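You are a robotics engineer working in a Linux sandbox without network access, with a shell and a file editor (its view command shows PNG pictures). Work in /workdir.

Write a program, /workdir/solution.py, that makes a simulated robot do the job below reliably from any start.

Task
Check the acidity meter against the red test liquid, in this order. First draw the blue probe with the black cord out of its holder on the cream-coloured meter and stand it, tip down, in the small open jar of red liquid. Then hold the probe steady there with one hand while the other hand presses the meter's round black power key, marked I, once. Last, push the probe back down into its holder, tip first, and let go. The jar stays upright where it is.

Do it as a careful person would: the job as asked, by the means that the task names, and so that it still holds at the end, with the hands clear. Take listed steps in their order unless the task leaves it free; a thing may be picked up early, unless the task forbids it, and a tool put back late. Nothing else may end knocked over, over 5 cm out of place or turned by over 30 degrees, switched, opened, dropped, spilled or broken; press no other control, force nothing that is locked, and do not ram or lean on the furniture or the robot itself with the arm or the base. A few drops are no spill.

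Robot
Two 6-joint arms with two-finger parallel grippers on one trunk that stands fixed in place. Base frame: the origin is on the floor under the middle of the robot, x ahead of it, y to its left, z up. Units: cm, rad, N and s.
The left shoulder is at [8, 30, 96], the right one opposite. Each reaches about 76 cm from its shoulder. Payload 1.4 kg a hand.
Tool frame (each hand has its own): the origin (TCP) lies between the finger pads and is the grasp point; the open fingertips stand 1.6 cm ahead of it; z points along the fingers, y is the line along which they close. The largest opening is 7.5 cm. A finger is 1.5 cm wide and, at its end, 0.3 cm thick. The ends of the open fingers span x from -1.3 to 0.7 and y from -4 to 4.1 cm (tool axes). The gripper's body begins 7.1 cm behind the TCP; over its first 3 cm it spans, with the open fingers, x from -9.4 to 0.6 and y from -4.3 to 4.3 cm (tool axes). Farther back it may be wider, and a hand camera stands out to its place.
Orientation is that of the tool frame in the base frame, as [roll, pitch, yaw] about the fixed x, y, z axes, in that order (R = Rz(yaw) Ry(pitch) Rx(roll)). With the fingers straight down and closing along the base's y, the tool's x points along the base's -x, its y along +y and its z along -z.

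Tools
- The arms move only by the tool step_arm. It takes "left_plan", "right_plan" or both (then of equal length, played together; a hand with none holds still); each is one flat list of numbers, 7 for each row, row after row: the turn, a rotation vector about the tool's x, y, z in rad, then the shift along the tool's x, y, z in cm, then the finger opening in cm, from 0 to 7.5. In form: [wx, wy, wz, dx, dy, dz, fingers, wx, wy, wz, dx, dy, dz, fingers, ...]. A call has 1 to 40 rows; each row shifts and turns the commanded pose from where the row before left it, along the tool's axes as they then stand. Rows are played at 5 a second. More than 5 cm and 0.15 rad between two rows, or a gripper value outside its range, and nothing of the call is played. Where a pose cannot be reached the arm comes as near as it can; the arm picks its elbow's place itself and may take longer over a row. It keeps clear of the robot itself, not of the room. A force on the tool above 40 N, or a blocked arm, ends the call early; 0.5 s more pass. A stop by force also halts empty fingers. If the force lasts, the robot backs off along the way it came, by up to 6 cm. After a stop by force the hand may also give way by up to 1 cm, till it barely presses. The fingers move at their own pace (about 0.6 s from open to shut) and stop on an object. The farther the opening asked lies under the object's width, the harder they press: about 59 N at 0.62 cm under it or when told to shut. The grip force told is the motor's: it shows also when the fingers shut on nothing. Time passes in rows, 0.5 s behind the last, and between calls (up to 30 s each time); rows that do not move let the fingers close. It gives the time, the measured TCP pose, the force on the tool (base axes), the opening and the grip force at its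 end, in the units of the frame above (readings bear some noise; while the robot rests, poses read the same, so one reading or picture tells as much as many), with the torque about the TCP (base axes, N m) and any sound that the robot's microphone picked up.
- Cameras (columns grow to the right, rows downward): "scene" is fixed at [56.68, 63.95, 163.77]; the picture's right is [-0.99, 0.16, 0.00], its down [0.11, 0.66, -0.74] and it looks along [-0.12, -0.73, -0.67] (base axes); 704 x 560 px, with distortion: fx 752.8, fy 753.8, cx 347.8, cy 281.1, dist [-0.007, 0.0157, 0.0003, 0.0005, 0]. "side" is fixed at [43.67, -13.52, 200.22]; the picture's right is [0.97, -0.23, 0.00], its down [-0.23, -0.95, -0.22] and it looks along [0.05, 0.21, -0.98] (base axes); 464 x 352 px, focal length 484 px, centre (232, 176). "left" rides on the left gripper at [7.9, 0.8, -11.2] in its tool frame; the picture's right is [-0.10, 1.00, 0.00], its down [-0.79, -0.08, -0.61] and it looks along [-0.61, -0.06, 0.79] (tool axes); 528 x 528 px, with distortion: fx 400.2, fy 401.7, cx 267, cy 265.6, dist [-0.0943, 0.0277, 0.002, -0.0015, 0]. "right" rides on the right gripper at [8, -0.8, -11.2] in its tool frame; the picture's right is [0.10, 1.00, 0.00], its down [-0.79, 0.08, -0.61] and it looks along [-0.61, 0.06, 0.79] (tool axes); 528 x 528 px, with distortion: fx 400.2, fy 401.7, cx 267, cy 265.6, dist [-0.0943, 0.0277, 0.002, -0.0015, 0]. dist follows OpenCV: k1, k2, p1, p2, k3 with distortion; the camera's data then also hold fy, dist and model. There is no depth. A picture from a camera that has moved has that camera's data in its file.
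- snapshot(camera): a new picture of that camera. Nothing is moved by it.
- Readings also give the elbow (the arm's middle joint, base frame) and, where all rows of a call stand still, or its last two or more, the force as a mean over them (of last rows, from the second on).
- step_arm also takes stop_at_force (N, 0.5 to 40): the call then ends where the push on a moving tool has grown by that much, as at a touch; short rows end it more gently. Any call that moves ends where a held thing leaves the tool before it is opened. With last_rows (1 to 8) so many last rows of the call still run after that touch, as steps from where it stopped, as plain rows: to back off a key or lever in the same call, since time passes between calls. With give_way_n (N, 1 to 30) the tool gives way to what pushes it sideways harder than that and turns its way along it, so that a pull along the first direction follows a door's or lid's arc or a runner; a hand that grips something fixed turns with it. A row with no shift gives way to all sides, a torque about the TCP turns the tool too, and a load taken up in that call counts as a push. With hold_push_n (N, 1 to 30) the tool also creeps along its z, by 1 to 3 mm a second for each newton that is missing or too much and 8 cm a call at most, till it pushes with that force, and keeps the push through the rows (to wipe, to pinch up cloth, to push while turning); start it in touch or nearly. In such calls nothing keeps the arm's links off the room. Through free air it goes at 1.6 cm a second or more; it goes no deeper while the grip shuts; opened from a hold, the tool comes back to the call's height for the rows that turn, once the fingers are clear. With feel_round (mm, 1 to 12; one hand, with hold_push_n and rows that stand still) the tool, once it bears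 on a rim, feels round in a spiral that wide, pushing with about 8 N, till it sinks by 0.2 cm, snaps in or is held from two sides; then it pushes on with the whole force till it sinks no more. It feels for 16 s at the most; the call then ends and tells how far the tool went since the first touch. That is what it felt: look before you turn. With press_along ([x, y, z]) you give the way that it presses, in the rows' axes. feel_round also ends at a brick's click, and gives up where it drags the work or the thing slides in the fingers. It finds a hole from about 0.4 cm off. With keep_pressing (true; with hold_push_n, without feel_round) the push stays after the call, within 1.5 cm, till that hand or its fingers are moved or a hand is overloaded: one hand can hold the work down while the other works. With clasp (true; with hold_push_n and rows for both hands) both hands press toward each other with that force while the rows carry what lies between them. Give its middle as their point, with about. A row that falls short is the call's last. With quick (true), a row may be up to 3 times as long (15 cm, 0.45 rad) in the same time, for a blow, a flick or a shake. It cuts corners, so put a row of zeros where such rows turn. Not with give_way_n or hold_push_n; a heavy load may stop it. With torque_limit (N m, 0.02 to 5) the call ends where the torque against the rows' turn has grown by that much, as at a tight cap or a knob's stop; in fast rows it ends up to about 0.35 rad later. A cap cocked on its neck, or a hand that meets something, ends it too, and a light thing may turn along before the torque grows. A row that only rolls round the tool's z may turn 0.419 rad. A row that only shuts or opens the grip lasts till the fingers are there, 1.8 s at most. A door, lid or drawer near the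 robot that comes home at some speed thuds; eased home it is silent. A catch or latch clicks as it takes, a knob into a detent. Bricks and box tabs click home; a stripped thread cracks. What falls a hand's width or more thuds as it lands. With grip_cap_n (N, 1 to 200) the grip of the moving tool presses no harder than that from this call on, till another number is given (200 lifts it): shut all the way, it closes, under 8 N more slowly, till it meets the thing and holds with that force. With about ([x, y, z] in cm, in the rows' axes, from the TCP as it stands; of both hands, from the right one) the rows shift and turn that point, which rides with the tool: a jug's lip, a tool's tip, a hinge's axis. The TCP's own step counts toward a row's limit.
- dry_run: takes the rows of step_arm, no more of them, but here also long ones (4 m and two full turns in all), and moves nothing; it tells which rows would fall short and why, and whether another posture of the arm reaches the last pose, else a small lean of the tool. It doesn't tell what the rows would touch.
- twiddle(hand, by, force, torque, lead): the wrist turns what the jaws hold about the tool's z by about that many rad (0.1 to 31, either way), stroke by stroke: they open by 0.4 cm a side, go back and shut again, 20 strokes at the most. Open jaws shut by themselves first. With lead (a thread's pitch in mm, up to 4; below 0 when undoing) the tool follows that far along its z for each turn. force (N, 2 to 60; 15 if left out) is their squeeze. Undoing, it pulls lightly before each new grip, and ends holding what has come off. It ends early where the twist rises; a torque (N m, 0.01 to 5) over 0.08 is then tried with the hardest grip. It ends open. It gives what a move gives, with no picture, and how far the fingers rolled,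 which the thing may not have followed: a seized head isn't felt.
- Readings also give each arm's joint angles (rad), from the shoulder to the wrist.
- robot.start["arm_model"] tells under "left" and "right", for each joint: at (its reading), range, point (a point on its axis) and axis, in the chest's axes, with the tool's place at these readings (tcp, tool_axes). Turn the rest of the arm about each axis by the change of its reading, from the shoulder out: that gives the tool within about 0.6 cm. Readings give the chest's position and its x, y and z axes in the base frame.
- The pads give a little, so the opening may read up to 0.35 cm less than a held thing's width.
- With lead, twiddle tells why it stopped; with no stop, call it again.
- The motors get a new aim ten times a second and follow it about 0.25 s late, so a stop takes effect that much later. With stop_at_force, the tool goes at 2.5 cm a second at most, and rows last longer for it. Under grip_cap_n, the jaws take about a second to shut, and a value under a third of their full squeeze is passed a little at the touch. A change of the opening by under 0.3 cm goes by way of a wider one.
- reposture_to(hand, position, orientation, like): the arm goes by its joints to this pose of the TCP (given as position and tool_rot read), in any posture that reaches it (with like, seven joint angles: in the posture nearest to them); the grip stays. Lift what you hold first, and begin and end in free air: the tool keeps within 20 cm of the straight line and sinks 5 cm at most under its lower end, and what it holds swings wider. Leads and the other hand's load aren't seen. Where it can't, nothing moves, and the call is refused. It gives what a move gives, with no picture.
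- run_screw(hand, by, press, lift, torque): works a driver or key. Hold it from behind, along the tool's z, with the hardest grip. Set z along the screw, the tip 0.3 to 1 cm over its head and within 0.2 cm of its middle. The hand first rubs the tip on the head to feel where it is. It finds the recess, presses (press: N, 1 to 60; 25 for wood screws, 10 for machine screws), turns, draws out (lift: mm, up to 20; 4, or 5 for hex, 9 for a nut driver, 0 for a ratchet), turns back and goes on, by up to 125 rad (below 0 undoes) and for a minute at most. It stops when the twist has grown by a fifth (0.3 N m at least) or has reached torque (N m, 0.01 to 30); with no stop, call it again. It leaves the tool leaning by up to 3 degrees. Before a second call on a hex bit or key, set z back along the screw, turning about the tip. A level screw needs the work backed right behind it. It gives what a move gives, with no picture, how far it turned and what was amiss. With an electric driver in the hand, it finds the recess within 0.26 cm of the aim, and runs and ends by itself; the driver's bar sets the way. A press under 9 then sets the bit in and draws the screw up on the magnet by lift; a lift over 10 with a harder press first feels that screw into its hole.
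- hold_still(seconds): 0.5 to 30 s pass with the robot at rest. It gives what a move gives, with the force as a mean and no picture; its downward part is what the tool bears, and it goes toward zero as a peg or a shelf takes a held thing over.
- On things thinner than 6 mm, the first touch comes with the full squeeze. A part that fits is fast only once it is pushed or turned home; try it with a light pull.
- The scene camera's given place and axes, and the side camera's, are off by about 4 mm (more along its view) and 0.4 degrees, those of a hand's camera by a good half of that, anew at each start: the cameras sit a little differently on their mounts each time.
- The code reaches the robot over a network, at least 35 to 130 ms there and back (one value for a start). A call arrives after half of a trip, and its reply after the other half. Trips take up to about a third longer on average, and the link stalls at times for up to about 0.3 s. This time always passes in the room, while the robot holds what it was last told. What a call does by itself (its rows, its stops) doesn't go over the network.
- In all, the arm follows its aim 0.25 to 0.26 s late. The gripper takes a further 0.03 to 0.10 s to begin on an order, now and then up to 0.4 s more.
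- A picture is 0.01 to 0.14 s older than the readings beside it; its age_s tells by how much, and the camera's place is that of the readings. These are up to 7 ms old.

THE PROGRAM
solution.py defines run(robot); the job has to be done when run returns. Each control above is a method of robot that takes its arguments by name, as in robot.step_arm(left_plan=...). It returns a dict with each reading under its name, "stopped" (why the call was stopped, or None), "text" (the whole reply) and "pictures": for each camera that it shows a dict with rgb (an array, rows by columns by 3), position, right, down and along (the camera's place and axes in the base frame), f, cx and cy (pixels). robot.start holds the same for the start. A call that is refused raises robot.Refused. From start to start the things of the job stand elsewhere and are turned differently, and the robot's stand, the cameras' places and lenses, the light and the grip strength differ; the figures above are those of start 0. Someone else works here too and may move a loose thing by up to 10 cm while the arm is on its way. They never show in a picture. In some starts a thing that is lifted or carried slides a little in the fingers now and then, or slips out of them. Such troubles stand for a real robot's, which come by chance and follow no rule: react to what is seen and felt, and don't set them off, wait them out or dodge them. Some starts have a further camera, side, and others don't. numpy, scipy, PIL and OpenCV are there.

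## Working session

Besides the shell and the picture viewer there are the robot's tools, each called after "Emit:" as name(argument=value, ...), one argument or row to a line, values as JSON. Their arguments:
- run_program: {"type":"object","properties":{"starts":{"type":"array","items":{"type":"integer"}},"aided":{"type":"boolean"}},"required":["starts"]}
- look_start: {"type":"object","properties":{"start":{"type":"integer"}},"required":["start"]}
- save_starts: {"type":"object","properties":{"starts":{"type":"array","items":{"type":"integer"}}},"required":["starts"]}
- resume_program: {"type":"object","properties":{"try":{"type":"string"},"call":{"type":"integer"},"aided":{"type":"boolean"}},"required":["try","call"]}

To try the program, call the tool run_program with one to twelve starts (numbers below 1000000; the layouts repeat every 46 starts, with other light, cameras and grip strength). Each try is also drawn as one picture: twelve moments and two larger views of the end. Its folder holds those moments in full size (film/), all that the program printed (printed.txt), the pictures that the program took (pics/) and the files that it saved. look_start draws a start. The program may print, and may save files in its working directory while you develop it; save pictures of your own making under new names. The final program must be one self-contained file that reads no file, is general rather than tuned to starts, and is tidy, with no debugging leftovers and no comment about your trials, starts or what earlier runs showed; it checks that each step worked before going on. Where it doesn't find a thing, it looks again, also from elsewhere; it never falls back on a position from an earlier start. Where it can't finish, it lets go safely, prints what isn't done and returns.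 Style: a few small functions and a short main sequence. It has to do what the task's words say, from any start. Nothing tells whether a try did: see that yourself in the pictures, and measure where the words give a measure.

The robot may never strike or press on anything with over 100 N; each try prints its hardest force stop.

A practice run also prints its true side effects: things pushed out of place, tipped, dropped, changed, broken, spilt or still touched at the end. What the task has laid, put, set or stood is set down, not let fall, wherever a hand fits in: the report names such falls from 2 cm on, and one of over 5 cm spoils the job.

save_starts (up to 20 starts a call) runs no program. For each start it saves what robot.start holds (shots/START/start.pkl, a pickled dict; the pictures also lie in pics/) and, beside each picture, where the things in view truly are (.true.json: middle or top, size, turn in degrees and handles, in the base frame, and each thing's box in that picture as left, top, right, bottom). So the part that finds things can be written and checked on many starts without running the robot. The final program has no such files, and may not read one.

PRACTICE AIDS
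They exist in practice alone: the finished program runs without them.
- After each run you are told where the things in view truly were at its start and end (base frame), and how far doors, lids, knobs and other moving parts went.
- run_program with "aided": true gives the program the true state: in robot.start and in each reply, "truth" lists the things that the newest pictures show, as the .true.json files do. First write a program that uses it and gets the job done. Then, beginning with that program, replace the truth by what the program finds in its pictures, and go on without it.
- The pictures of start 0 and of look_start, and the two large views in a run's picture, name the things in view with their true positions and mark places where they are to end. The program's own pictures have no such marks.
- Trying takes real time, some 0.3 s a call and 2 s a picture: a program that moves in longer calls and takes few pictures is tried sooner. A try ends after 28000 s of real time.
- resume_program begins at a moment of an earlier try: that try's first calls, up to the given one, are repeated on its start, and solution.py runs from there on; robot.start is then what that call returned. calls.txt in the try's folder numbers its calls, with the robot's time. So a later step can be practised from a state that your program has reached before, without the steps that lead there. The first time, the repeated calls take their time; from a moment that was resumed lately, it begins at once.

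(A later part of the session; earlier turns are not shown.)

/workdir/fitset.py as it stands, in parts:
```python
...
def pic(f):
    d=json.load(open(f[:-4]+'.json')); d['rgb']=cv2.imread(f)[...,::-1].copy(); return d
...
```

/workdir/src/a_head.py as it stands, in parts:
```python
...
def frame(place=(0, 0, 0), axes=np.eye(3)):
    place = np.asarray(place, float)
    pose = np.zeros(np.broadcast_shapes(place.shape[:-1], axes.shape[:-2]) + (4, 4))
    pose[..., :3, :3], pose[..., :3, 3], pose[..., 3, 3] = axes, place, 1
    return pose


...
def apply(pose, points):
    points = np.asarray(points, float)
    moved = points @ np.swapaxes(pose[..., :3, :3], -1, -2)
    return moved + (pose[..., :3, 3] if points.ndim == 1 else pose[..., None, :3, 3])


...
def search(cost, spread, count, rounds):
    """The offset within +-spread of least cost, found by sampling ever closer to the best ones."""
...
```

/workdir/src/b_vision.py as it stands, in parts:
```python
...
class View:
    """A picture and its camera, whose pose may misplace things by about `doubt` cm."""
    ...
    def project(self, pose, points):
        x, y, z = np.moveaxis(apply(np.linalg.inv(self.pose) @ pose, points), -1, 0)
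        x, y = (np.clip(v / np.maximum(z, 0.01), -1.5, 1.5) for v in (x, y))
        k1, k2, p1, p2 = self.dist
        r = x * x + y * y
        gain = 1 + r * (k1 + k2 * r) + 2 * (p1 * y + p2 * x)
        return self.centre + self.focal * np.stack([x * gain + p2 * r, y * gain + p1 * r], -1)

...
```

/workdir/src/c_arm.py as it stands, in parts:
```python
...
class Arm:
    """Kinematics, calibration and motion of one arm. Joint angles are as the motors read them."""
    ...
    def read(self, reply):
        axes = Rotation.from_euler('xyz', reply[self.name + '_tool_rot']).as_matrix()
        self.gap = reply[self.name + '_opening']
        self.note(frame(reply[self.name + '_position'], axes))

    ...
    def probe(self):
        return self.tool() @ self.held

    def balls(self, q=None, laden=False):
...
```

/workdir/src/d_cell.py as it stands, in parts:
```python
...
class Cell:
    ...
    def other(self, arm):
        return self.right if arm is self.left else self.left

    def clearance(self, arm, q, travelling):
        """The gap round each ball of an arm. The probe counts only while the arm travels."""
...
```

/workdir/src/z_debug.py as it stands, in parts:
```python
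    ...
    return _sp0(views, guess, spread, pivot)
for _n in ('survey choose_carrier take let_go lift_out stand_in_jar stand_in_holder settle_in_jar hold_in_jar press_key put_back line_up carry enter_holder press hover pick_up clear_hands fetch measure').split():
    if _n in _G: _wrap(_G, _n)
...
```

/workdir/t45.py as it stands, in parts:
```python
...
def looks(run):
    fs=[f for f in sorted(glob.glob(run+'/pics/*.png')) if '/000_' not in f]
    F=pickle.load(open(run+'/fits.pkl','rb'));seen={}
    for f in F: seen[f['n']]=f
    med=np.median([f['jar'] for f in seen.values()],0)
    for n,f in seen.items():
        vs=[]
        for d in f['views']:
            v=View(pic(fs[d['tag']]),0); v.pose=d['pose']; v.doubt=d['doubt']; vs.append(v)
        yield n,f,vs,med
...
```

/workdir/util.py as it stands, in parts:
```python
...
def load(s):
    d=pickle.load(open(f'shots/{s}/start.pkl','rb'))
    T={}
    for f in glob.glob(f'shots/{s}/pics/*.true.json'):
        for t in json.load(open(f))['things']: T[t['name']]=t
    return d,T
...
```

View /workdir/o.png

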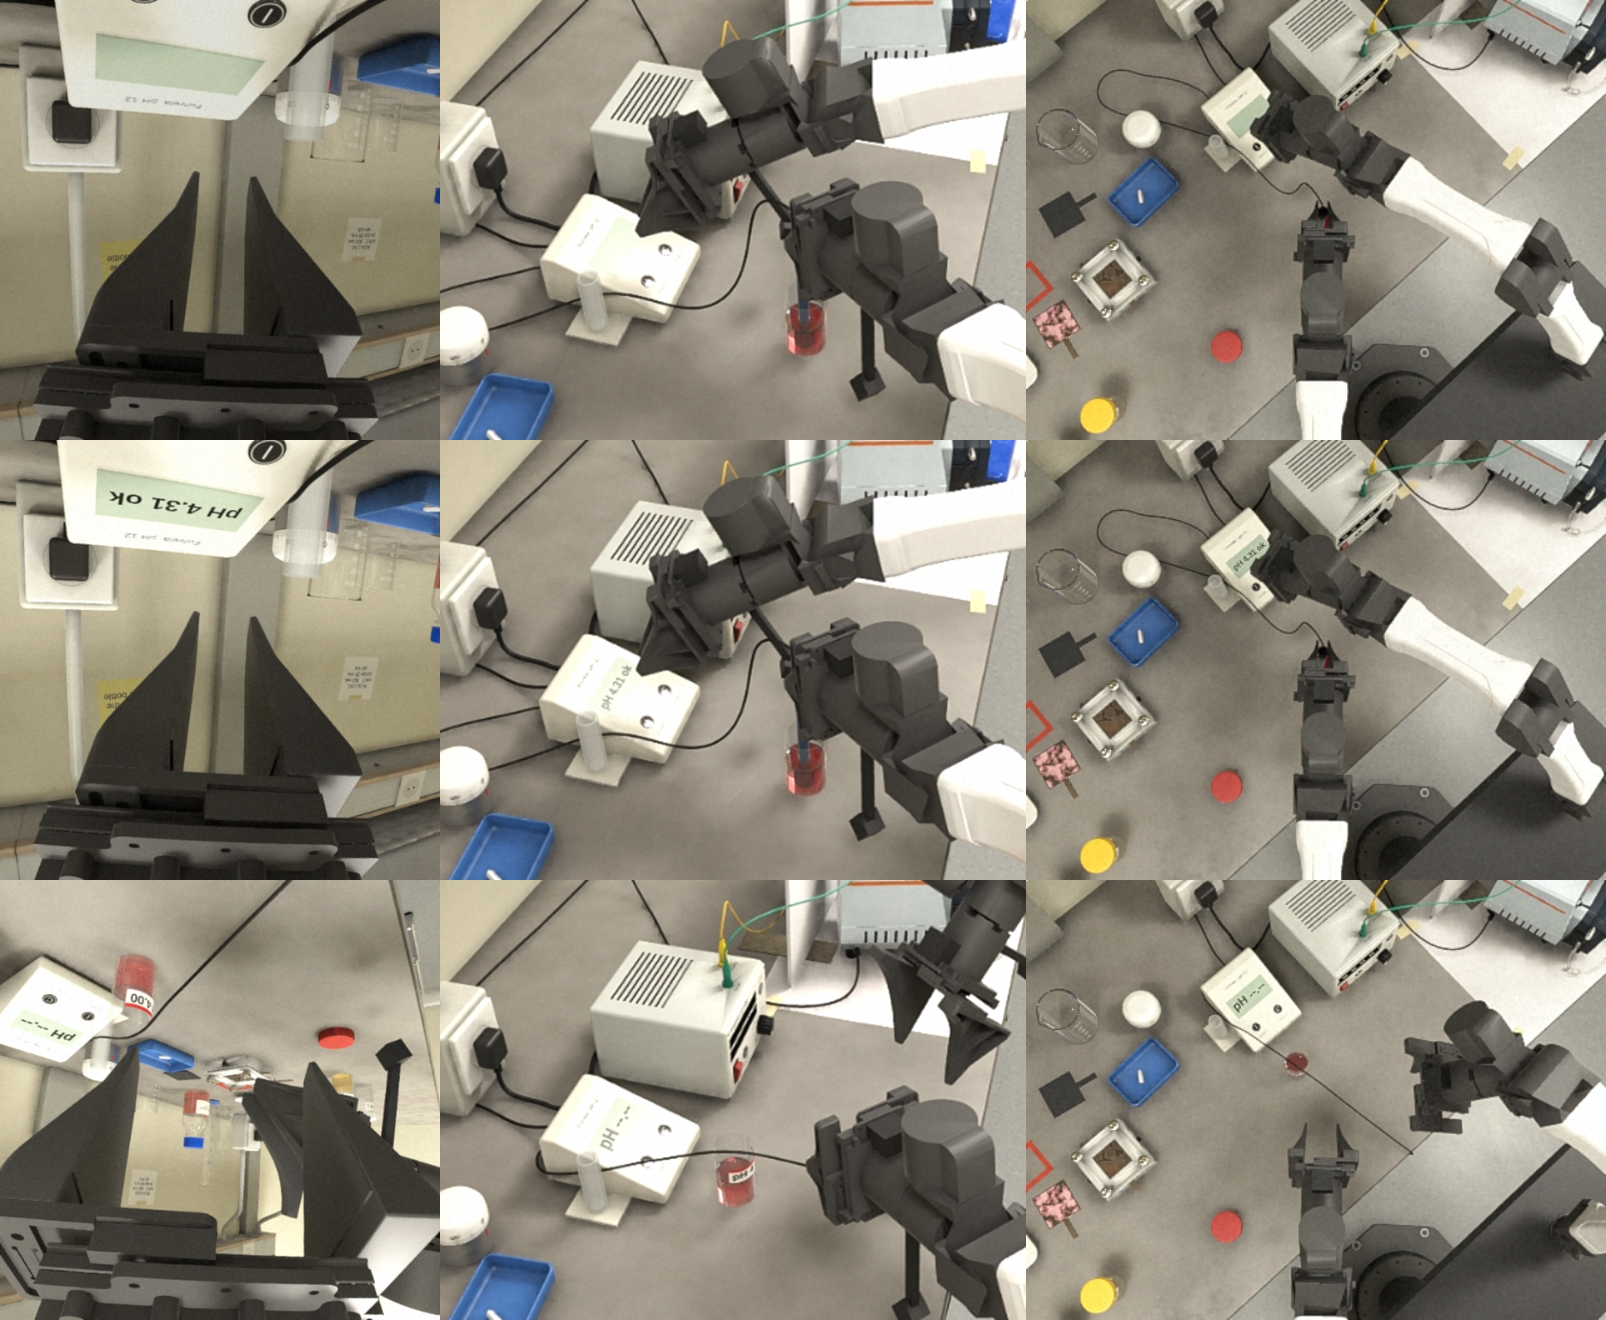

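```bash
cd /workdir
python - <<'E'
import glob,re,numpy as np
np.set_printoptions(precision=1,suppress=True,linewidth=200)
A=[];ctx=[]
for r in sorted(glob.glob('runs/03[0-6]_*')):
    try: L=open(r+'/log.txt').read().split('\n')
    except: continue
    last=''
    for i,l in enumerate(L):
        w=l.split()
        if len(w)>2 and w[2] in('watch','hover','carry','take','let_go','lift_out','settle_in_jar','clear_hands','enter_holder','line_up','press','put_back','stand_in_holder'): last=' '.join(w[2:4])
        m=re.search(r'follow (\w) .* lag \[(.*?)\] gap (\S+) err \[(.*?)\]',l)
        if m:
            lag=np.array(m[2].split(),float);e=np.array(m[4].split(),float)
            A.append(np.r_[abs(lag),np.linalg.norm(e)]);ctx.append((r[5:],w[0],last,m[1],lag,m[3],e))
A=np.array(A);print(len(A))
for k in range(7): print(k,np.percentile(A[:,k],[50,95,99,99.7,100]))
for a,c in zip(A,ctx):
    if a[6]>1.0 or a[3]>2.5 or a[4]>1.5: print(*c)
E
```

```text
2996
0 [0.2 0.6 1.  1.2 3.1]
1 [0.5 1.3 2.6 2.9 3.2]
2 [0.4 1.4 6.4 7.9 8.2]
3 [ 0.5  1.3  4.6  4.8 12.2]
4 [0.3 0.7 0.9 1.  5.9]
5 [0.2 0.6 0.8 1.1 2.1]
6 [0.3 0.9 2.2 2.3 5.5]
030_start143 31 lift_out right r [-0.1 -1.  -0.7 -0.2 -0.2 -0.1] 1.24 [ 0.2 -0.  -1.1]
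030_start145 183 line_up right r [ 0.   0.5 -1.9  0.7 -0.   0.2] 1.43 [ 0.2 -0.1 -1.1]
030_start165 31 lift_out right r [ 0.1 -1.8  0.3 -0.5 -0.1 -0.2] 1.41 [ 0.3  0.2 -1.4]
030_start165 167 watch left r [-0.2 -0.3 -0.7  0.  -0.5 -0. ] 1.41 [ 0.2  0.  -1. ]
030_start187 49 lift_out right r [ 0.1 -1.8 -0.1 -0.4 -0.1 -0.2] 1.31 [ 0.3  0.2 -1.6]
030_start211 31 lift_out right r [ 0.1 -1.3 -0.1 -0.5 -0.1 -0.2] 1.4 [ 0.2  0.1 -1.1]
030_start218 37 line_up left l [-0.1 -0.7 -0.5  0.   0.5 -0.4] 1.41 [-0.1  0.1 -1.1]
030_start218 95 lift_out left l [-0.  -0.9 -1.2  0.3  0.   0.1] 1.41 [ 0.   0.1 -1. ]
031_start143 34 lift_out right r [ 0.  -1.9  0.8 -0.9  0.1 -0.1] 1.4 [ 0.3  0.2 -1.1]
031_start187 31 lift_out right r [-0.  -1.3 -0.5 -0.4 -0.1  0. ] 1.43 [ 0.3  0.  -1.3]
031_start187 216 watch right l [-0.2  1.6 -0.4 -0.5 -0.4  0.4] 1.43 [-0.2  0.1  1.3]
031_start187 237 watch right l [-0.2  0.4 -0.4  0.4 -0.1  0.1] 1.43 [-0.2  0.2  1.2]
031_start187 254 line_up left l [-0.2  1.8  0.  -0.8  0.2  0.3] 1.43 [-0.3  0.2  1.5]
031_start187 259 watch right l [-0.2  1.7  0.  -0.7 -0.3  0.3] 1.43 [-0.2  0.1  1.1]
031_start187 272 line_up left l [ 0.3  1.1  0.3 -0.4 -0.1 -0.8] 1.43 [-0.6  0.2  1. ]
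031_start187 288 settle_in_jar left l [ 0.4  2.3  0.4 -0.9  0.7 -1. ] 1.43 [-0.4  0.   1. ]
031_start187 296 let_go left l [ 0.5  1.1  0.4  0.5  0.2 -1.5] 4.53 [-0.3  0.1  1.3]
031_start187 301 let_go left l [-3.1  0.5  0.5 -0.5 -2.7 -2.1] 4.53 [-0.7  0.1  0.7]
031_start187 309 watch right l [ 0.1  2.4  0.7 -1.4  0.1 -0.6] 4.53 [-0.3  0.1  1. ]
031_start187 313 watch right l [ 0.2  2.7 -0.6 -1.2  0.2 -0.6] 4.53 [-0.4  0.1  1.2]
031_start187 329 lift_out left l [ 0.2  1.2 -0.5 -0.6  0.1 -0.1] 1.43 [-0.5  0.2  0.9]
031_start187 335 line_up left l [ 0.2  2.6 -0.6 -0.7 -0.5  0.2] 1.43 [-0.6  0.1  2. ]
031_start187 381 watch right l [ 0.2  3.  -1.7  0.3  0.1 -0.2] 1.43 [-0.3  0.2  2.2]
031_start187 392 let_go left l [ 0.2  0.9  0.  -0.7  0.2 -0.1] 4.53 [-0.3  0.1  1.3]
031_start187 397 clear_hands l [-3.1  0.5  0.7 -0.5 -2.6 -2.1] 4.53 [-0.7 -0.   0.4]
031_start211 15 watch right r [-0.2 -1.3  0.   0.  -0.4 -0.2] 7.49 [-0.1 -0.1 -1. ]
031_start211 31 lift_out right r [-0.1 -1.4 -0.6 -0.1 -0.3 -0. ] 1.4 [ 0.2  0.1 -1.4]
031_start211 93 hover right r [-0.2  1.9 -1.8  0.8  0.6  0.4] 2.2 [-0.1  0.2  1. ]
031_start211 257 line_up right r [ 0.1 -1.5  0.3 -0.4  0.5 -0.4] 1.4 [ 0.1  0.3 -1. ]
031_start211 318 lift_out right r [ 0.  -1.6 -0.  -0.3  0.2 -0.1] 1.44 [ 0.2  0.1 -1.1]
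031_start211 325 line_up right r [-0.3 -2.5  5.8 -3.9 -0.2 -0.4] 1.44 [ 0.2  0.4 -0.1]
031_start211 330 watch left r [-0.4 -2.8  0.5 -1.3 -0.4  0.1] 1.44 [ 0.7  0.5 -3.5]
031_start211 349 watch left r [ 0.  -1.7  0.5 -0.6  0.3 -0.2] 1.44 [ 0.4  0.4 -1.8]
031_start211 425 lift_out right r [-0.1 -1.8  0.  -0.   0.1 -0. ] 1.4 [ 0.2  0.3 -1. ]
031_start211 433 line_up right r [-0.5 -0.5 -0.5 -0.3 -0.5  0.3] 1.4 [ 0.2  0.5 -1.3]
031_start211 462 line_up right r [-0.5 -2.  -0.5 -0.5 -0.5 -0.4] 1.4 [ 0.7  0.7 -3.7]
031_start211 473 watch left r [-0.3 -0.4 -0.5  0.5 -0.3 -0.2] 1.4 [ 0.2  0.3 -1.1]
031_start211 506 line_up right r [-0.6 -0.2 -0.5  0.2 -0.1 -0.4] 1.4 [ 0.1  0.6 -1. ]
031_start211 557 line_up right r [ 0.1 -1.9  0.8 -0.2  0.1 -0.4] 1.4 [ 0.1  0.5 -0.9]
031_start220 29 lift_out left l [ 0.1 -0.8 -0.9  0.4  0.3  0.3] 1.43 [ 0.3 -0.1 -2. ]
031_start233 31 lift_out right r [-0.1 -1.2 -0.6 -0.4 -0.1 -0.2] 1.41 [ 0.2  0.1 -1.4]
031_start235 31 lift_out right r [-0.1 -1.5 -0.8  0.1 -0.2  0. ] 1.41 [ 0.2  0.1 -1.6]
032_start187 37 lift_out right r [ 0.  -1.8  0.2 -0.6 -0.3  0.1] 1.43 [ 0.4  0.  -1.4]
032_start211 31 lift_out right r [ 0.1 -1.1 -1.2 -0.   0.2 -0.1] 1.4 [ 0.2  0.1 -1.6]
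032_start211 92 press right r [-0.2  2.7 -4.1  2.6 -0.3 -0.3] 2.2 [-0.1 -0.   0.5]
032_start211 151 lift_out right r [-0.  -1.  -1.2  0.3 -0.1  0.1] 1.4 [-0.1  0.  -1.1]
032_start233 31 lift_out right r [-0.1 -1.5 -0.7 -0.  -0.  -0.3] 1.41 [ 0.3  0.1 -1.6]
032_start42 38 carry right r [ 0.2 -0.4 -0.1 -0.  -0.3  0.1] 1.44 [ 0.1 -0.  -1. ]
032_start42 145 lift_out right r [ 0.  -1.2 -0.8  0.1  0.3 -0.1] 1.42 [ 0.1 -0.  -1.1]
032_start43 30 lift_out left l [ 0.1 -1.5 -0.5 -0.   0.1  0.2] 1.44 [ 0.1 -0.2 -1.4]
032_start45 136 line_up left l [ 0.1  1.8 -1.   1.7 -0.1 -0.1] 1.43 [-0.2  0.1  1.6]
033_start119 32 lift_out right r [-0.  -1.6 -0.3 -0.8  0.1 -0.2] 1.4 [ 0.4  0.1 -1.8]
033_start119 161 lift_out right r [ 0.  -1.  -1.1  0.2  0.1  0. ] 1.4 [ 0.  -0.1 -1.1]
033_start53 36 lift_out right r [-0.1 -1.6 -0.7 -0.2 -0.2  0.3] 1.44 [ 0.3  0.1 -1.8]
033_start53 71 clear_hands r [-0.9  2.5 -7.6  4.7 -0.7 -0.4] 4.51 [-0.   0.2 -1.9]
033_start53 73 clear_hands r [-0.8  3.  -7.9  4.9 -0.7 -0.3] 4.51 [ 0.1  0.  -2.2]
033_start53 75 clear_hands r [-0.3  3.2 -8.2  5.  -0.1  0.1] 4.51 [ 0.1  0.  -2.3]
033_start53 77 clear_hands r [-0.2  2.5 -7.6  4.7 -0.4 -0.4] 4.51 [ 0.2  0.1 -2.2]
033_start53 80 clear_hands r [-1.   2.8 -7.8  4.7 -0.9 -0.5] 4.51 [ 0.1  0.1 -2.2]
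033_start53 86 watch right r [ 0.   1.3 -6.4  4.4 -0.5 -0.4] 7.49 [ 0.1  0.1 -2.3]
033_start53 89 clear_hands r [-0.8  2.6 -7.3  4.8 -0.4 -0.1] 7.49 [-0.   0.1 -1.7]
033_start53 90 clear_hands r [-0.6  2.9 -7.8  4.8 -0.5 -0.3] 7.49 [ 0.1 -0.  -2.2]
033_start53 92 clear_hands r [-0.3  2.9 -7.9  5.  -0.2 -0.1] 7.49 [ 0.2 -0.1 -2.2]
033_start53 94 clear_hands r [-0.2  2.5 -7.7  4.6 -0.5 -0.3] 7.49 [ 0.2  0.1 -2.3]
033_start53 97 clear_hands r [-0.7  2.7 -7.6  4.7 -0.5 -0.4] 7.49 [ 0.2  0.  -2.2]
033_start53 105 clear_hands r [-0.6  2.6 -7.7  4.6 -0.4 -0.4] 7.49 [ 0.2  0.  -2.2]
033_start53 107 clear_hands r [-0.7  2.8 -7.7  4.7 -0.5 -0.4] 7.49 [ 0.2  0.  -2.2]
033_start53 109 clear_hands r [-0.1  2.9 -8.   5.  -0.  -0. ] 7.49 [ 0.1 -0.1 -2.3]
033_start53 111 clear_hands r [-0.2  2.5 -7.7  4.7 -0.4 -0.6] 7.49 [ 0.2  0.1 -2.3]
033_start53 114 clear_hands r [-0.9  2.7 -7.7  4.6 -0.8 -0.4] 7.49 [ 0.1  0.1 -2.2]
033_start53 122 clear_hands r [-0.9  2.7 -7.6  4.6 -0.9 -0.5] 7.49 [ 0.1  0.  -2.2]
033_start53 124 clear_hands r [-1.1  3.  -7.9  4.9 -1.1 -0.7] 7.49 [ 0.1  0.  -2.2]
033_start53 126 clear_hands r [-0.6  2.9 -7.9  4.9 -0.4 -0.3] 7.49 [ 0.1  0.  -2.2]
033_start53 128 clear_hands r [-0.2  2.5 -7.7  4.6 -0.4 -0.6] 7.49 [ 0.1  0.1 -2.3]
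033_start53 131 clear_hands r [-1.   2.7 -7.7  4.7 -0.7 -0.4] 7.49 [ 0.2  0.1 -2.2]
033_start53 141 watch left r [ 0.2 -2.8 -1.5  4.6 -0.7 -0.3] 4.51 [ 0.1 -0.1 -2.3]
033_start53 146 clear_hands r [-0.4  2.8 -7.8  4.7 -0.5 -0.4] 4.51 [-0.2  0.  -1.9]
033_start53 148 clear_hands r [-0.2  3.  -7.9  4.8 -0.5 -0.3] 4.51 [ 0.1 -0.1 -2.2]
033_start53 150 clear_hands r [-0.6  2.8 -7.7  4.7 -0.6 -0.4] 4.51 [ 0.1 -0.  -2.2]
033_start53 152 clear_hands r [ 0.2  2.8 -7.9  4.7 -0.3 -0.2] 4.51 [ 0.1 -0.  -2.3]
033_start53 155 clear_hands r [-0.8  3.  -7.9  4.7 -0.9 -0.3] 4.51 [ 0.1 -0.  -2.2]
033_start53 163 clear_hands r [-0.7  2.8 -7.7  4.6 -0.8 -0.3] 4.51 [ 0.1 -0.  -2.2]
033_start53 165 clear_hands r [-0.6  2.9 -7.8  4.7 -0.7 -0.3] 4.51 [ 0.1 -0.  -2.2]
033_start53 167 clear_hands r [-0.3  3.1 -8.   5.  -0.2  0. ] 4.51 [ 0.1 -0.  -2.2]
033_start53 169 clear_hands r [-0.   2.8 -7.9  4.7 -0.5 -0.4] 4.51 [ 0.1  0.  -2.3]
033_start53 172 clear_hands r [-0.9  2.8 -7.6  4.6 -0.8 -0.4] 4.51 [ 0.1  0.  -2.1]
033_start61 31 lift_out left l [ 0.  -1.  -1.   0.5  0.1  0.1] 1.44 [ 0.1 -0.2 -1.1]
033_start64 31 lift_out left l [-0.3 -0.9 -1.2  0.3 -0.2  0.4] 1.4 [ 0.2  0.1 -1.1]
033_start75 29 lift_out right r [ 0.1 -0.6 -1.   0.2  0.1 -0.2] 1.43 [ 0.3  0.1 -1.9]
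033_start76 38 lift_out left l [-0.1 -1.3 -0.6 -0.3 -0.1  0.1] 1.43 [ 0.2 -0.2 -1.4]
033_start95 40 lift_out right r [ 0.2 -1.5 -0.2 -0.7  0.3 -0.2] 1.42 [ 0.3  0.1 -1.5]
033_start97 11 watch left l [-0.3 -0.9 -0.6  0.7 -0.7 -0.3] 7.5 [-0.   0.1 -1.1]
033_start97 39 lift_out right r [ 0.  -1.  -1.2 -0.   0.2 -0.1] 1.4 [ 0.2  0.  -1.3]
034_start1015 39 lift_out right r [-0.  -1.2 -0.6 -0.   0.3  0.1] 1.43 [ 0.2  0.  -1.2]
034_start1015 133 hover right r [-0.4  3.2 -4.6  3.2  0.2 -0. ] 2.2 [-0.3  0.2  0.9]
034_start1017 33 lift_out right r [ 0.1 -1.5 -0.4 -0.2 -0.1 -0. ] 1.42 [ 0.3  0.  -1.4]
034_start1019 39 lift_out right r [-0.1 -1.5  0.  -0.4 -0.   0. ] 1.44 [ 0.3  0.  -1.2]
034_start1023 145 lift_out right r [ 0.2 -0.7 -1.6  0.6  0.3  0.1] 1.44 [-0.1 -0.1 -1. ]
034_start1027 40 lift_out left l [-0.  -1.1 -0.9 -0.1  0.1  0.3] 1.44 [ 0.1 -0.2 -1.3]
034_start1030 47 carry left l [-0.1 -1.1 -0.   0.2  0.2  0.2] 1.44 [ 0.  -0.1 -1.1]
034_start1032 121 line_up left l [ 0.  -0.9  1.  -1.3 -0.1 -0.3] 1.44 [ 0.1 -0.1 -1.1]
034_start1039 32 lift_out right r [-0.1 -1.5 -0.2 -0.6  0.2 -0.2] 1.41 [ 0.3  0.1 -1.9]
034_start1039 171 lift_out right r [ 0.1 -1.4 -0.7  0.1  0.1 -0.1] 1.43 [ 0.1  0.1 -1.2]
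034_start1042 30 lift_out left l [-0.1 -1.3 -0.8 -0.2 -0.2  0.6] 1.45 [ 0.2 -0.1 -1.4]
035_start1061 32 lift_out right r [ 0.1 -1.2 -1.  -0.1  0.2 -0.2] 1.42 [ 0.3  0.  -1.6]
035_start1066 37 lift_out left l [ 0.  -0.5 -1.2  0.3 -0.   0.1] 1.43 [ 0.1 -0.  -1.4]
035_start1066 101 hover right r [-0.2 -0.3 -1.4  0.9  0.5  0.3] 2.21 [-0.3  0.  -1. ]
035_start1082 170 line_up left l [ 0.4 -0.6  0.1 -0.8  0.8 -0.1] 1.44 [-0.1 -0.1 -1. ]
035_start1084 30 lift_out left l [ 0.1 -1.5 -0.2 -0.   0.4  0.2] 1.43 [ 0.2 -0.2 -1.2]
035_start1085 39 lift_out right r [ 0.1 -1.7 -0.3 -0.4 -0.  -0.2] 1.4 [ 0.3  0.1 -1.6]
035_start1091 124 line_up left l [ 0.2 -1.5  0.7 -1.   0.6 -0.2] 1.44 [ 0.1 -0.  -1.1]
035_start1092 37 lift_out left l [-0.1 -0.3 -0.7  0.6 -0.2  0.2] 1.43 [ 0.2 -0.1 -1.1]
035_start1092 45 carry left l [-0.4 -1.3  0.5 -0.3  0.2  0.3] 1.43 [ 0.2  0.1 -1. ]
036_start1107 39 lift_out right r [ 0.1 -0.9 -1.1  0.2  0.  -0.2] 1.42 [ 0.1  0.1 -1. ]
036_start1108 164 lift_out right r [ 0.4 -1.  -0.  -0.2  0.4  0.1] 1.44 [ 0.3 -0.1 -1. ]
036_start1109 36 lift_out right r [-0.2 -1.6 -0.  -0.7 -0.3 -0.1] 1.43 [ 0.3  0.1 -1.6]
036_start1113 225 line_up right r [ 0.1 -0.8  0.5 -1.5 -0.2  0.3] 1.45 [ 0.  -0.1 -1.3]
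036_start1115 158 lift_out right r [ 0.2 -0.9 -1.1 -0.   0.2 -0. ] 1.44 [-0.  -0.1 -1. ]
036_start1129 137 watch right r [ 0.6 -2.7  0.3 12.2 -5.9 -0.2] 7.43 [ 5.2 -1.6  0.3]
036_start1131 41 lift_out right r [ 0.  -1.4 -0.4 -0.4 -0.2 -0.1] 1.41 [ 0.3  0.1 -1.4]
036_start1133 37 lift_out right r [ 0.  -0.5 -0.2 -0.5 -0.2 -0. ] 1.42 [ 0.2  0.  -1.3]
```

```bash
cd /workdir && export OMP_NUM_THREADS=1 OPENBLAS_NUM_THREADS=1 && cat > t50.py <<'E'
import sys,re
exec(open('t45.py').read().split("def one")[0])
# side views, rectified to the plane z=104, at looks where the probe is in the jar
tiles=[]
for run in sorted(glob.glob('runs/03[3-6]_*')):
    fs=[f for f in sorted(glob.glob(run+'/pics/*.png')) if '/000_' not in f]
    F=pickle.load(open(run+'/fits.pkl','rb'))
    L=open(run+'/log.txt').read().split('\n')
    n0=[int(l.split()[0]) for l in L if 'press_key' in l]
    if not n0: continue
    f=[f for f in F if f['n']<=n0[0]][-1]
    d=[d for d in f['views'] if 'side' in fs[d['tag']]]
    J=(f['jar']-f['meter'])[:2,3]
    if not d or J[1]>8: continue
    d=d[0];side=[p for p in fs[d['tag']+1:] if 'side' in p][0]
    v=View(pic(side),0);v.pose=d['pose']
    g=np.stack(np.meshgrid(np.linspace(10,-40,330),np.linspace(22,-22,290),104-90,indexing='ij'),-1)[:,:,0]
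    px=v.project(f['meter'],g.reshape(-1,3)).reshape(330,290,2).astype('f4')
    im=cv2.remap(cv2.imread(side),px,None,cv2.INTER_CUBIC)
    im=(255*(im/255.)**.75).astype('u1')
    cv2.putText(im,run[5:].replace('start','')+str(J.round()),(2,14),0,.45,(0,0,255),1)
    tiles.append((J[1],im))
tiles=[t for _,t in sorted(tiles,key=lambda t:t[0])][:18];print(len(tiles))
while len(tiles)%6: tiles.append(0*tiles[0])
cv2.imwrite('o.png',np.vstack([np.hstack(tiles[i:i+6]) for i in range(0,len(tiles),6)]))
E
python t50.py
```

```text
17
```

View /workdir/o.png

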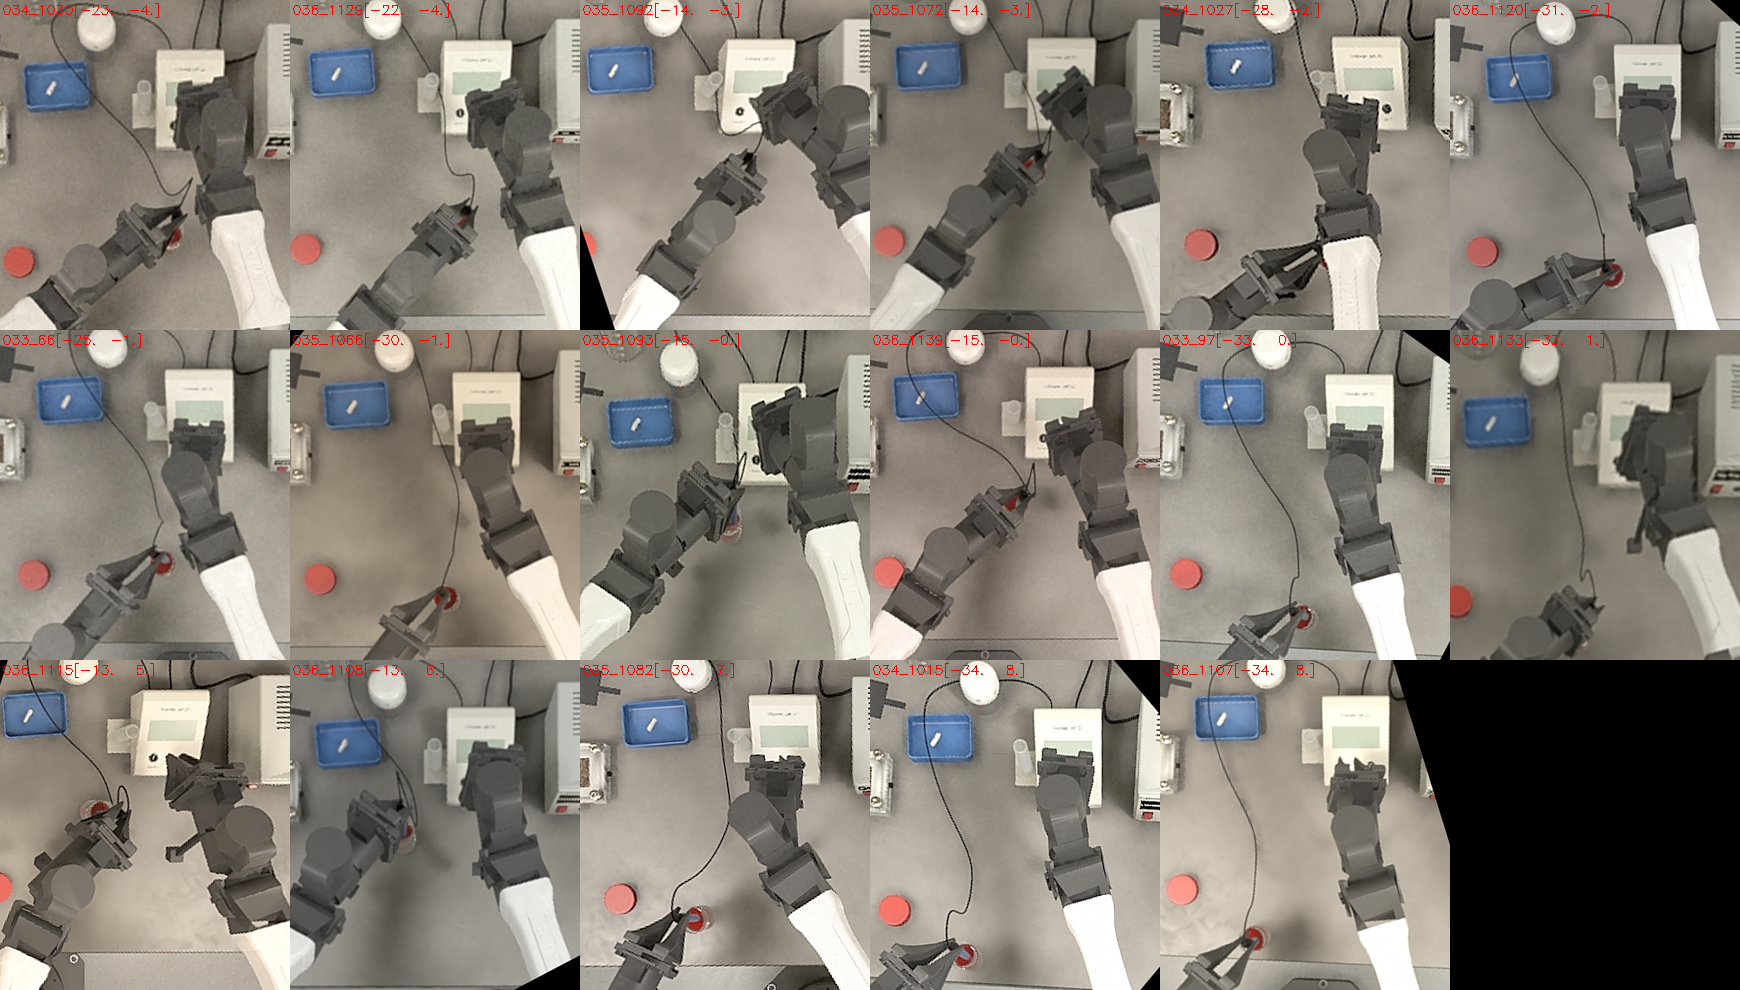

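```bash
cd /workdir && export OMP_NUM_THREADS=1 OPENBLAS_NUM_THREADS=1 && cat > t51.py <<'E'
import sys,re,mock,numpy as np
# nearest approach of a travelling hand to the nominal cord arc, per follow
extra='''
_f0=Arm.follow
def _f1(arm,path,pace):
    c=_S['cell'];o=c.other(arm);p=c.probe if o.held is None else o.probe()
    if p is not None and len(path)==20 and c.jar is not None:
        cord=apply(p,15*Z)+np.array([(3,0,2.5),(6,0,0),(7.5,0,-4),(8.5,0,-8),(10,0,-12)])
        b=arm.balls(np.vstack([arm.q,path]));g=(np.linalg.norm(b[:,:,None,:3]-cord,axis=-1).min(-1)-b[...,3]).min(-1)
        hard=_hard(c,arm,np.vstack([arm.q,path])).min(-1)
        if g.min()<3.5: OUT.append(f"{arm.name[0]}@{_S['n']} {g[0]:.1f}>{g[2:-2].min():.1f}>{g[-1]:.1f} (hard {hard[0]:.1f}>{hard[2:-2].min():.1f}>{hard[-1]:.1f})")
    _f0(arm,path,pace)
Arm.follow=_f1
_hard=lambda c,arm,q:c.clearance(arm,q,False)
'''
def one(s):
    import builtins,io,contextlib
    builtins.OUT=[]
    if extra not in mock.dbg: mock.dbg+=extra
    b=io.StringIO()
    with contextlib.redirect_stdout(b): mock.one(s)
    l=b.getvalue().strip().split('\n')[-1]
    print(re.sub(r'cleared \d+ | t \d+ pics \d+ cpu \d+','',l),'|',*OUT,flush=True)
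if __name__=='__main__':
    from multiprocessing import Pool
    with Pool(2) as p: p.map(one,[int(a) for a in sys.argv[1:]],1)
E
python t51.py 25 18 34 14 15 16 20 35 11 29 41 7
```

```text
18 [ 68.5 -12.4] [-22.9  -4.4]      gap 0.6 cost 21.5 [] | r@66 16.7>3.9>2.7 (hard 7.0>3.7>3.1) r@76 2.4>2.6>2.7 (hard 1.4>3.8>3.1) r@82 2.7>3.5>16.1 (hard 3.1>5.0>5.6)
25 [73.5 -7.4] [-22.2  -4.1] swap gap 0.6 cost 22.2 [] | r@91 14.0>4.5>2.7 (hard 5.1>3.7>3.8) r@101 2.7>4.5>2.7 (hard 2.3>3.8>3.9) r@107 2.7>4.1>16.1 (hard 3.9>4.7>5.2)
34 [68.5 -2.4] [-14.2  -3.3]      gap 0.6 cost 40.7 [] | r@64 16.6>3.5>0.2 (hard 6.7>3.8>1.7) r@74 -0.5>3.6>0.2 (hard 1.1>3.7>1.7) r@80 -0.9>5.8>15.1 (hard 0.0>4.5>4.9)
14 [68.5 -2.4] [-14.6  -3.3]      gap 0.6 cost 37.3 [] | r@64 16.7>3.5>0.5 (hard 6.9>4.1>1.9) r@74 -0.3>4.2>0.5 (hard 1.2>4.1>1.9) r@80 -0.9>7.1>15.8 (hard 0.3>3.8>5.2)
15 [ 68.5 -12.4] [-28.5  -1.4]      gap 0.6 cost 20.8 [] | r@76 0.3>0.6>3.6 (hard 3.1>3.3>5.0)
16 [73.5 -7.4] [-30.8  -1.5] swap gap 0.6 cost 20.8 [] | r@103 2.3>2.4>4.2 (hard 3.1>3.3>5.0)
20 [68.5 -2.4] [-24.6  -1.3]      gap 0.6 cost 20.8 [] | r@74 2.6>3.1>4.3 (hard 1.7>3.9>3.2)
35 [73.5 -7.4] [-14.9  -0.4] swap gap 0.6 cost 24.1 [] | r@92 13.8>4.2>2.9 (hard 4.6>4.8>2.8) r@102 2.5>3.4>3.0 (hard 2.3>5.0>2.8) r@108 0.5>3.4>15.3 (hard 1.5>3.2>4.9)
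11 [73.5 -7.4] [-13.4   4.5] swap gap 0.3 cost 142.2 [] |
29 [73.5 -7.4] [-32.8   1. ] swap gap 0.6 cost 20.8 [] |
41 [ 68.5 -22.4] [-18.5  11.7] swap gap 0.6 cost 20.8 [] |
7 [78.5 -2.4] [-29.2   8.6] swap gap 0.4 cost 153.7 [] |
```

```bash
cd /workdir && export OMP_NUM_THREADS=1 OPENBLAS_NUM_THREADS=1 && cat > t52.py <<'E'
import sys,re
exec(open('t45.py').read().split("def one")[0])
run='runs/036_start1129'
fs=[f for f in sorted(glob.glob(run+'/pics/*.png')) if '/000_' not in f]
F=pickle.load(open(run+'/fits.pkl','rb'));f=[f for f in F if f['n']<=95][-1]
m=frame(f['m0'])
cord=np.array([-21.6,-4.9,15.6])+np.array([(0,0,0),(3,0,2.5),(6,0,0),(7.5,0,-4),(8.5,0,-8),(10,0,-12)])
out=[]
for name,k in (('scene',5),('side',6)):
    d=[d for d in f['views'] if name in fs[d['tag']]][0]
    row=[]
    for n in ({'scene':('114','157'),'side':('115','158')}[name]):
        p=f'{run}/pics/{n}_{name}.png'
        v=View(pic(p),0);v.pose=d['pose']
        im=cv2.resize(cv2.imread(p),None,fx=k,fy=k,interpolation=cv2.INTER_CUBIC);im=(255*(im/255.)**.6).astype('u1')
        for q in v.project(m,cord): cv2.circle(im,tuple((k*(q+.5)).astype(int)),4,(0,0,255),-1)
        c=(k*v.project(m,np.array([[-15,-6,10.]]))[0]).astype(int)
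        row.append(im[c[1]-300:c[1]+300,c[0]-400:c[0]+400])
    out.append(np.hstack(row))
cv2.imwrite('o.png',np.vstack(out))
E
python t52.py
```

```text
(no output)
```

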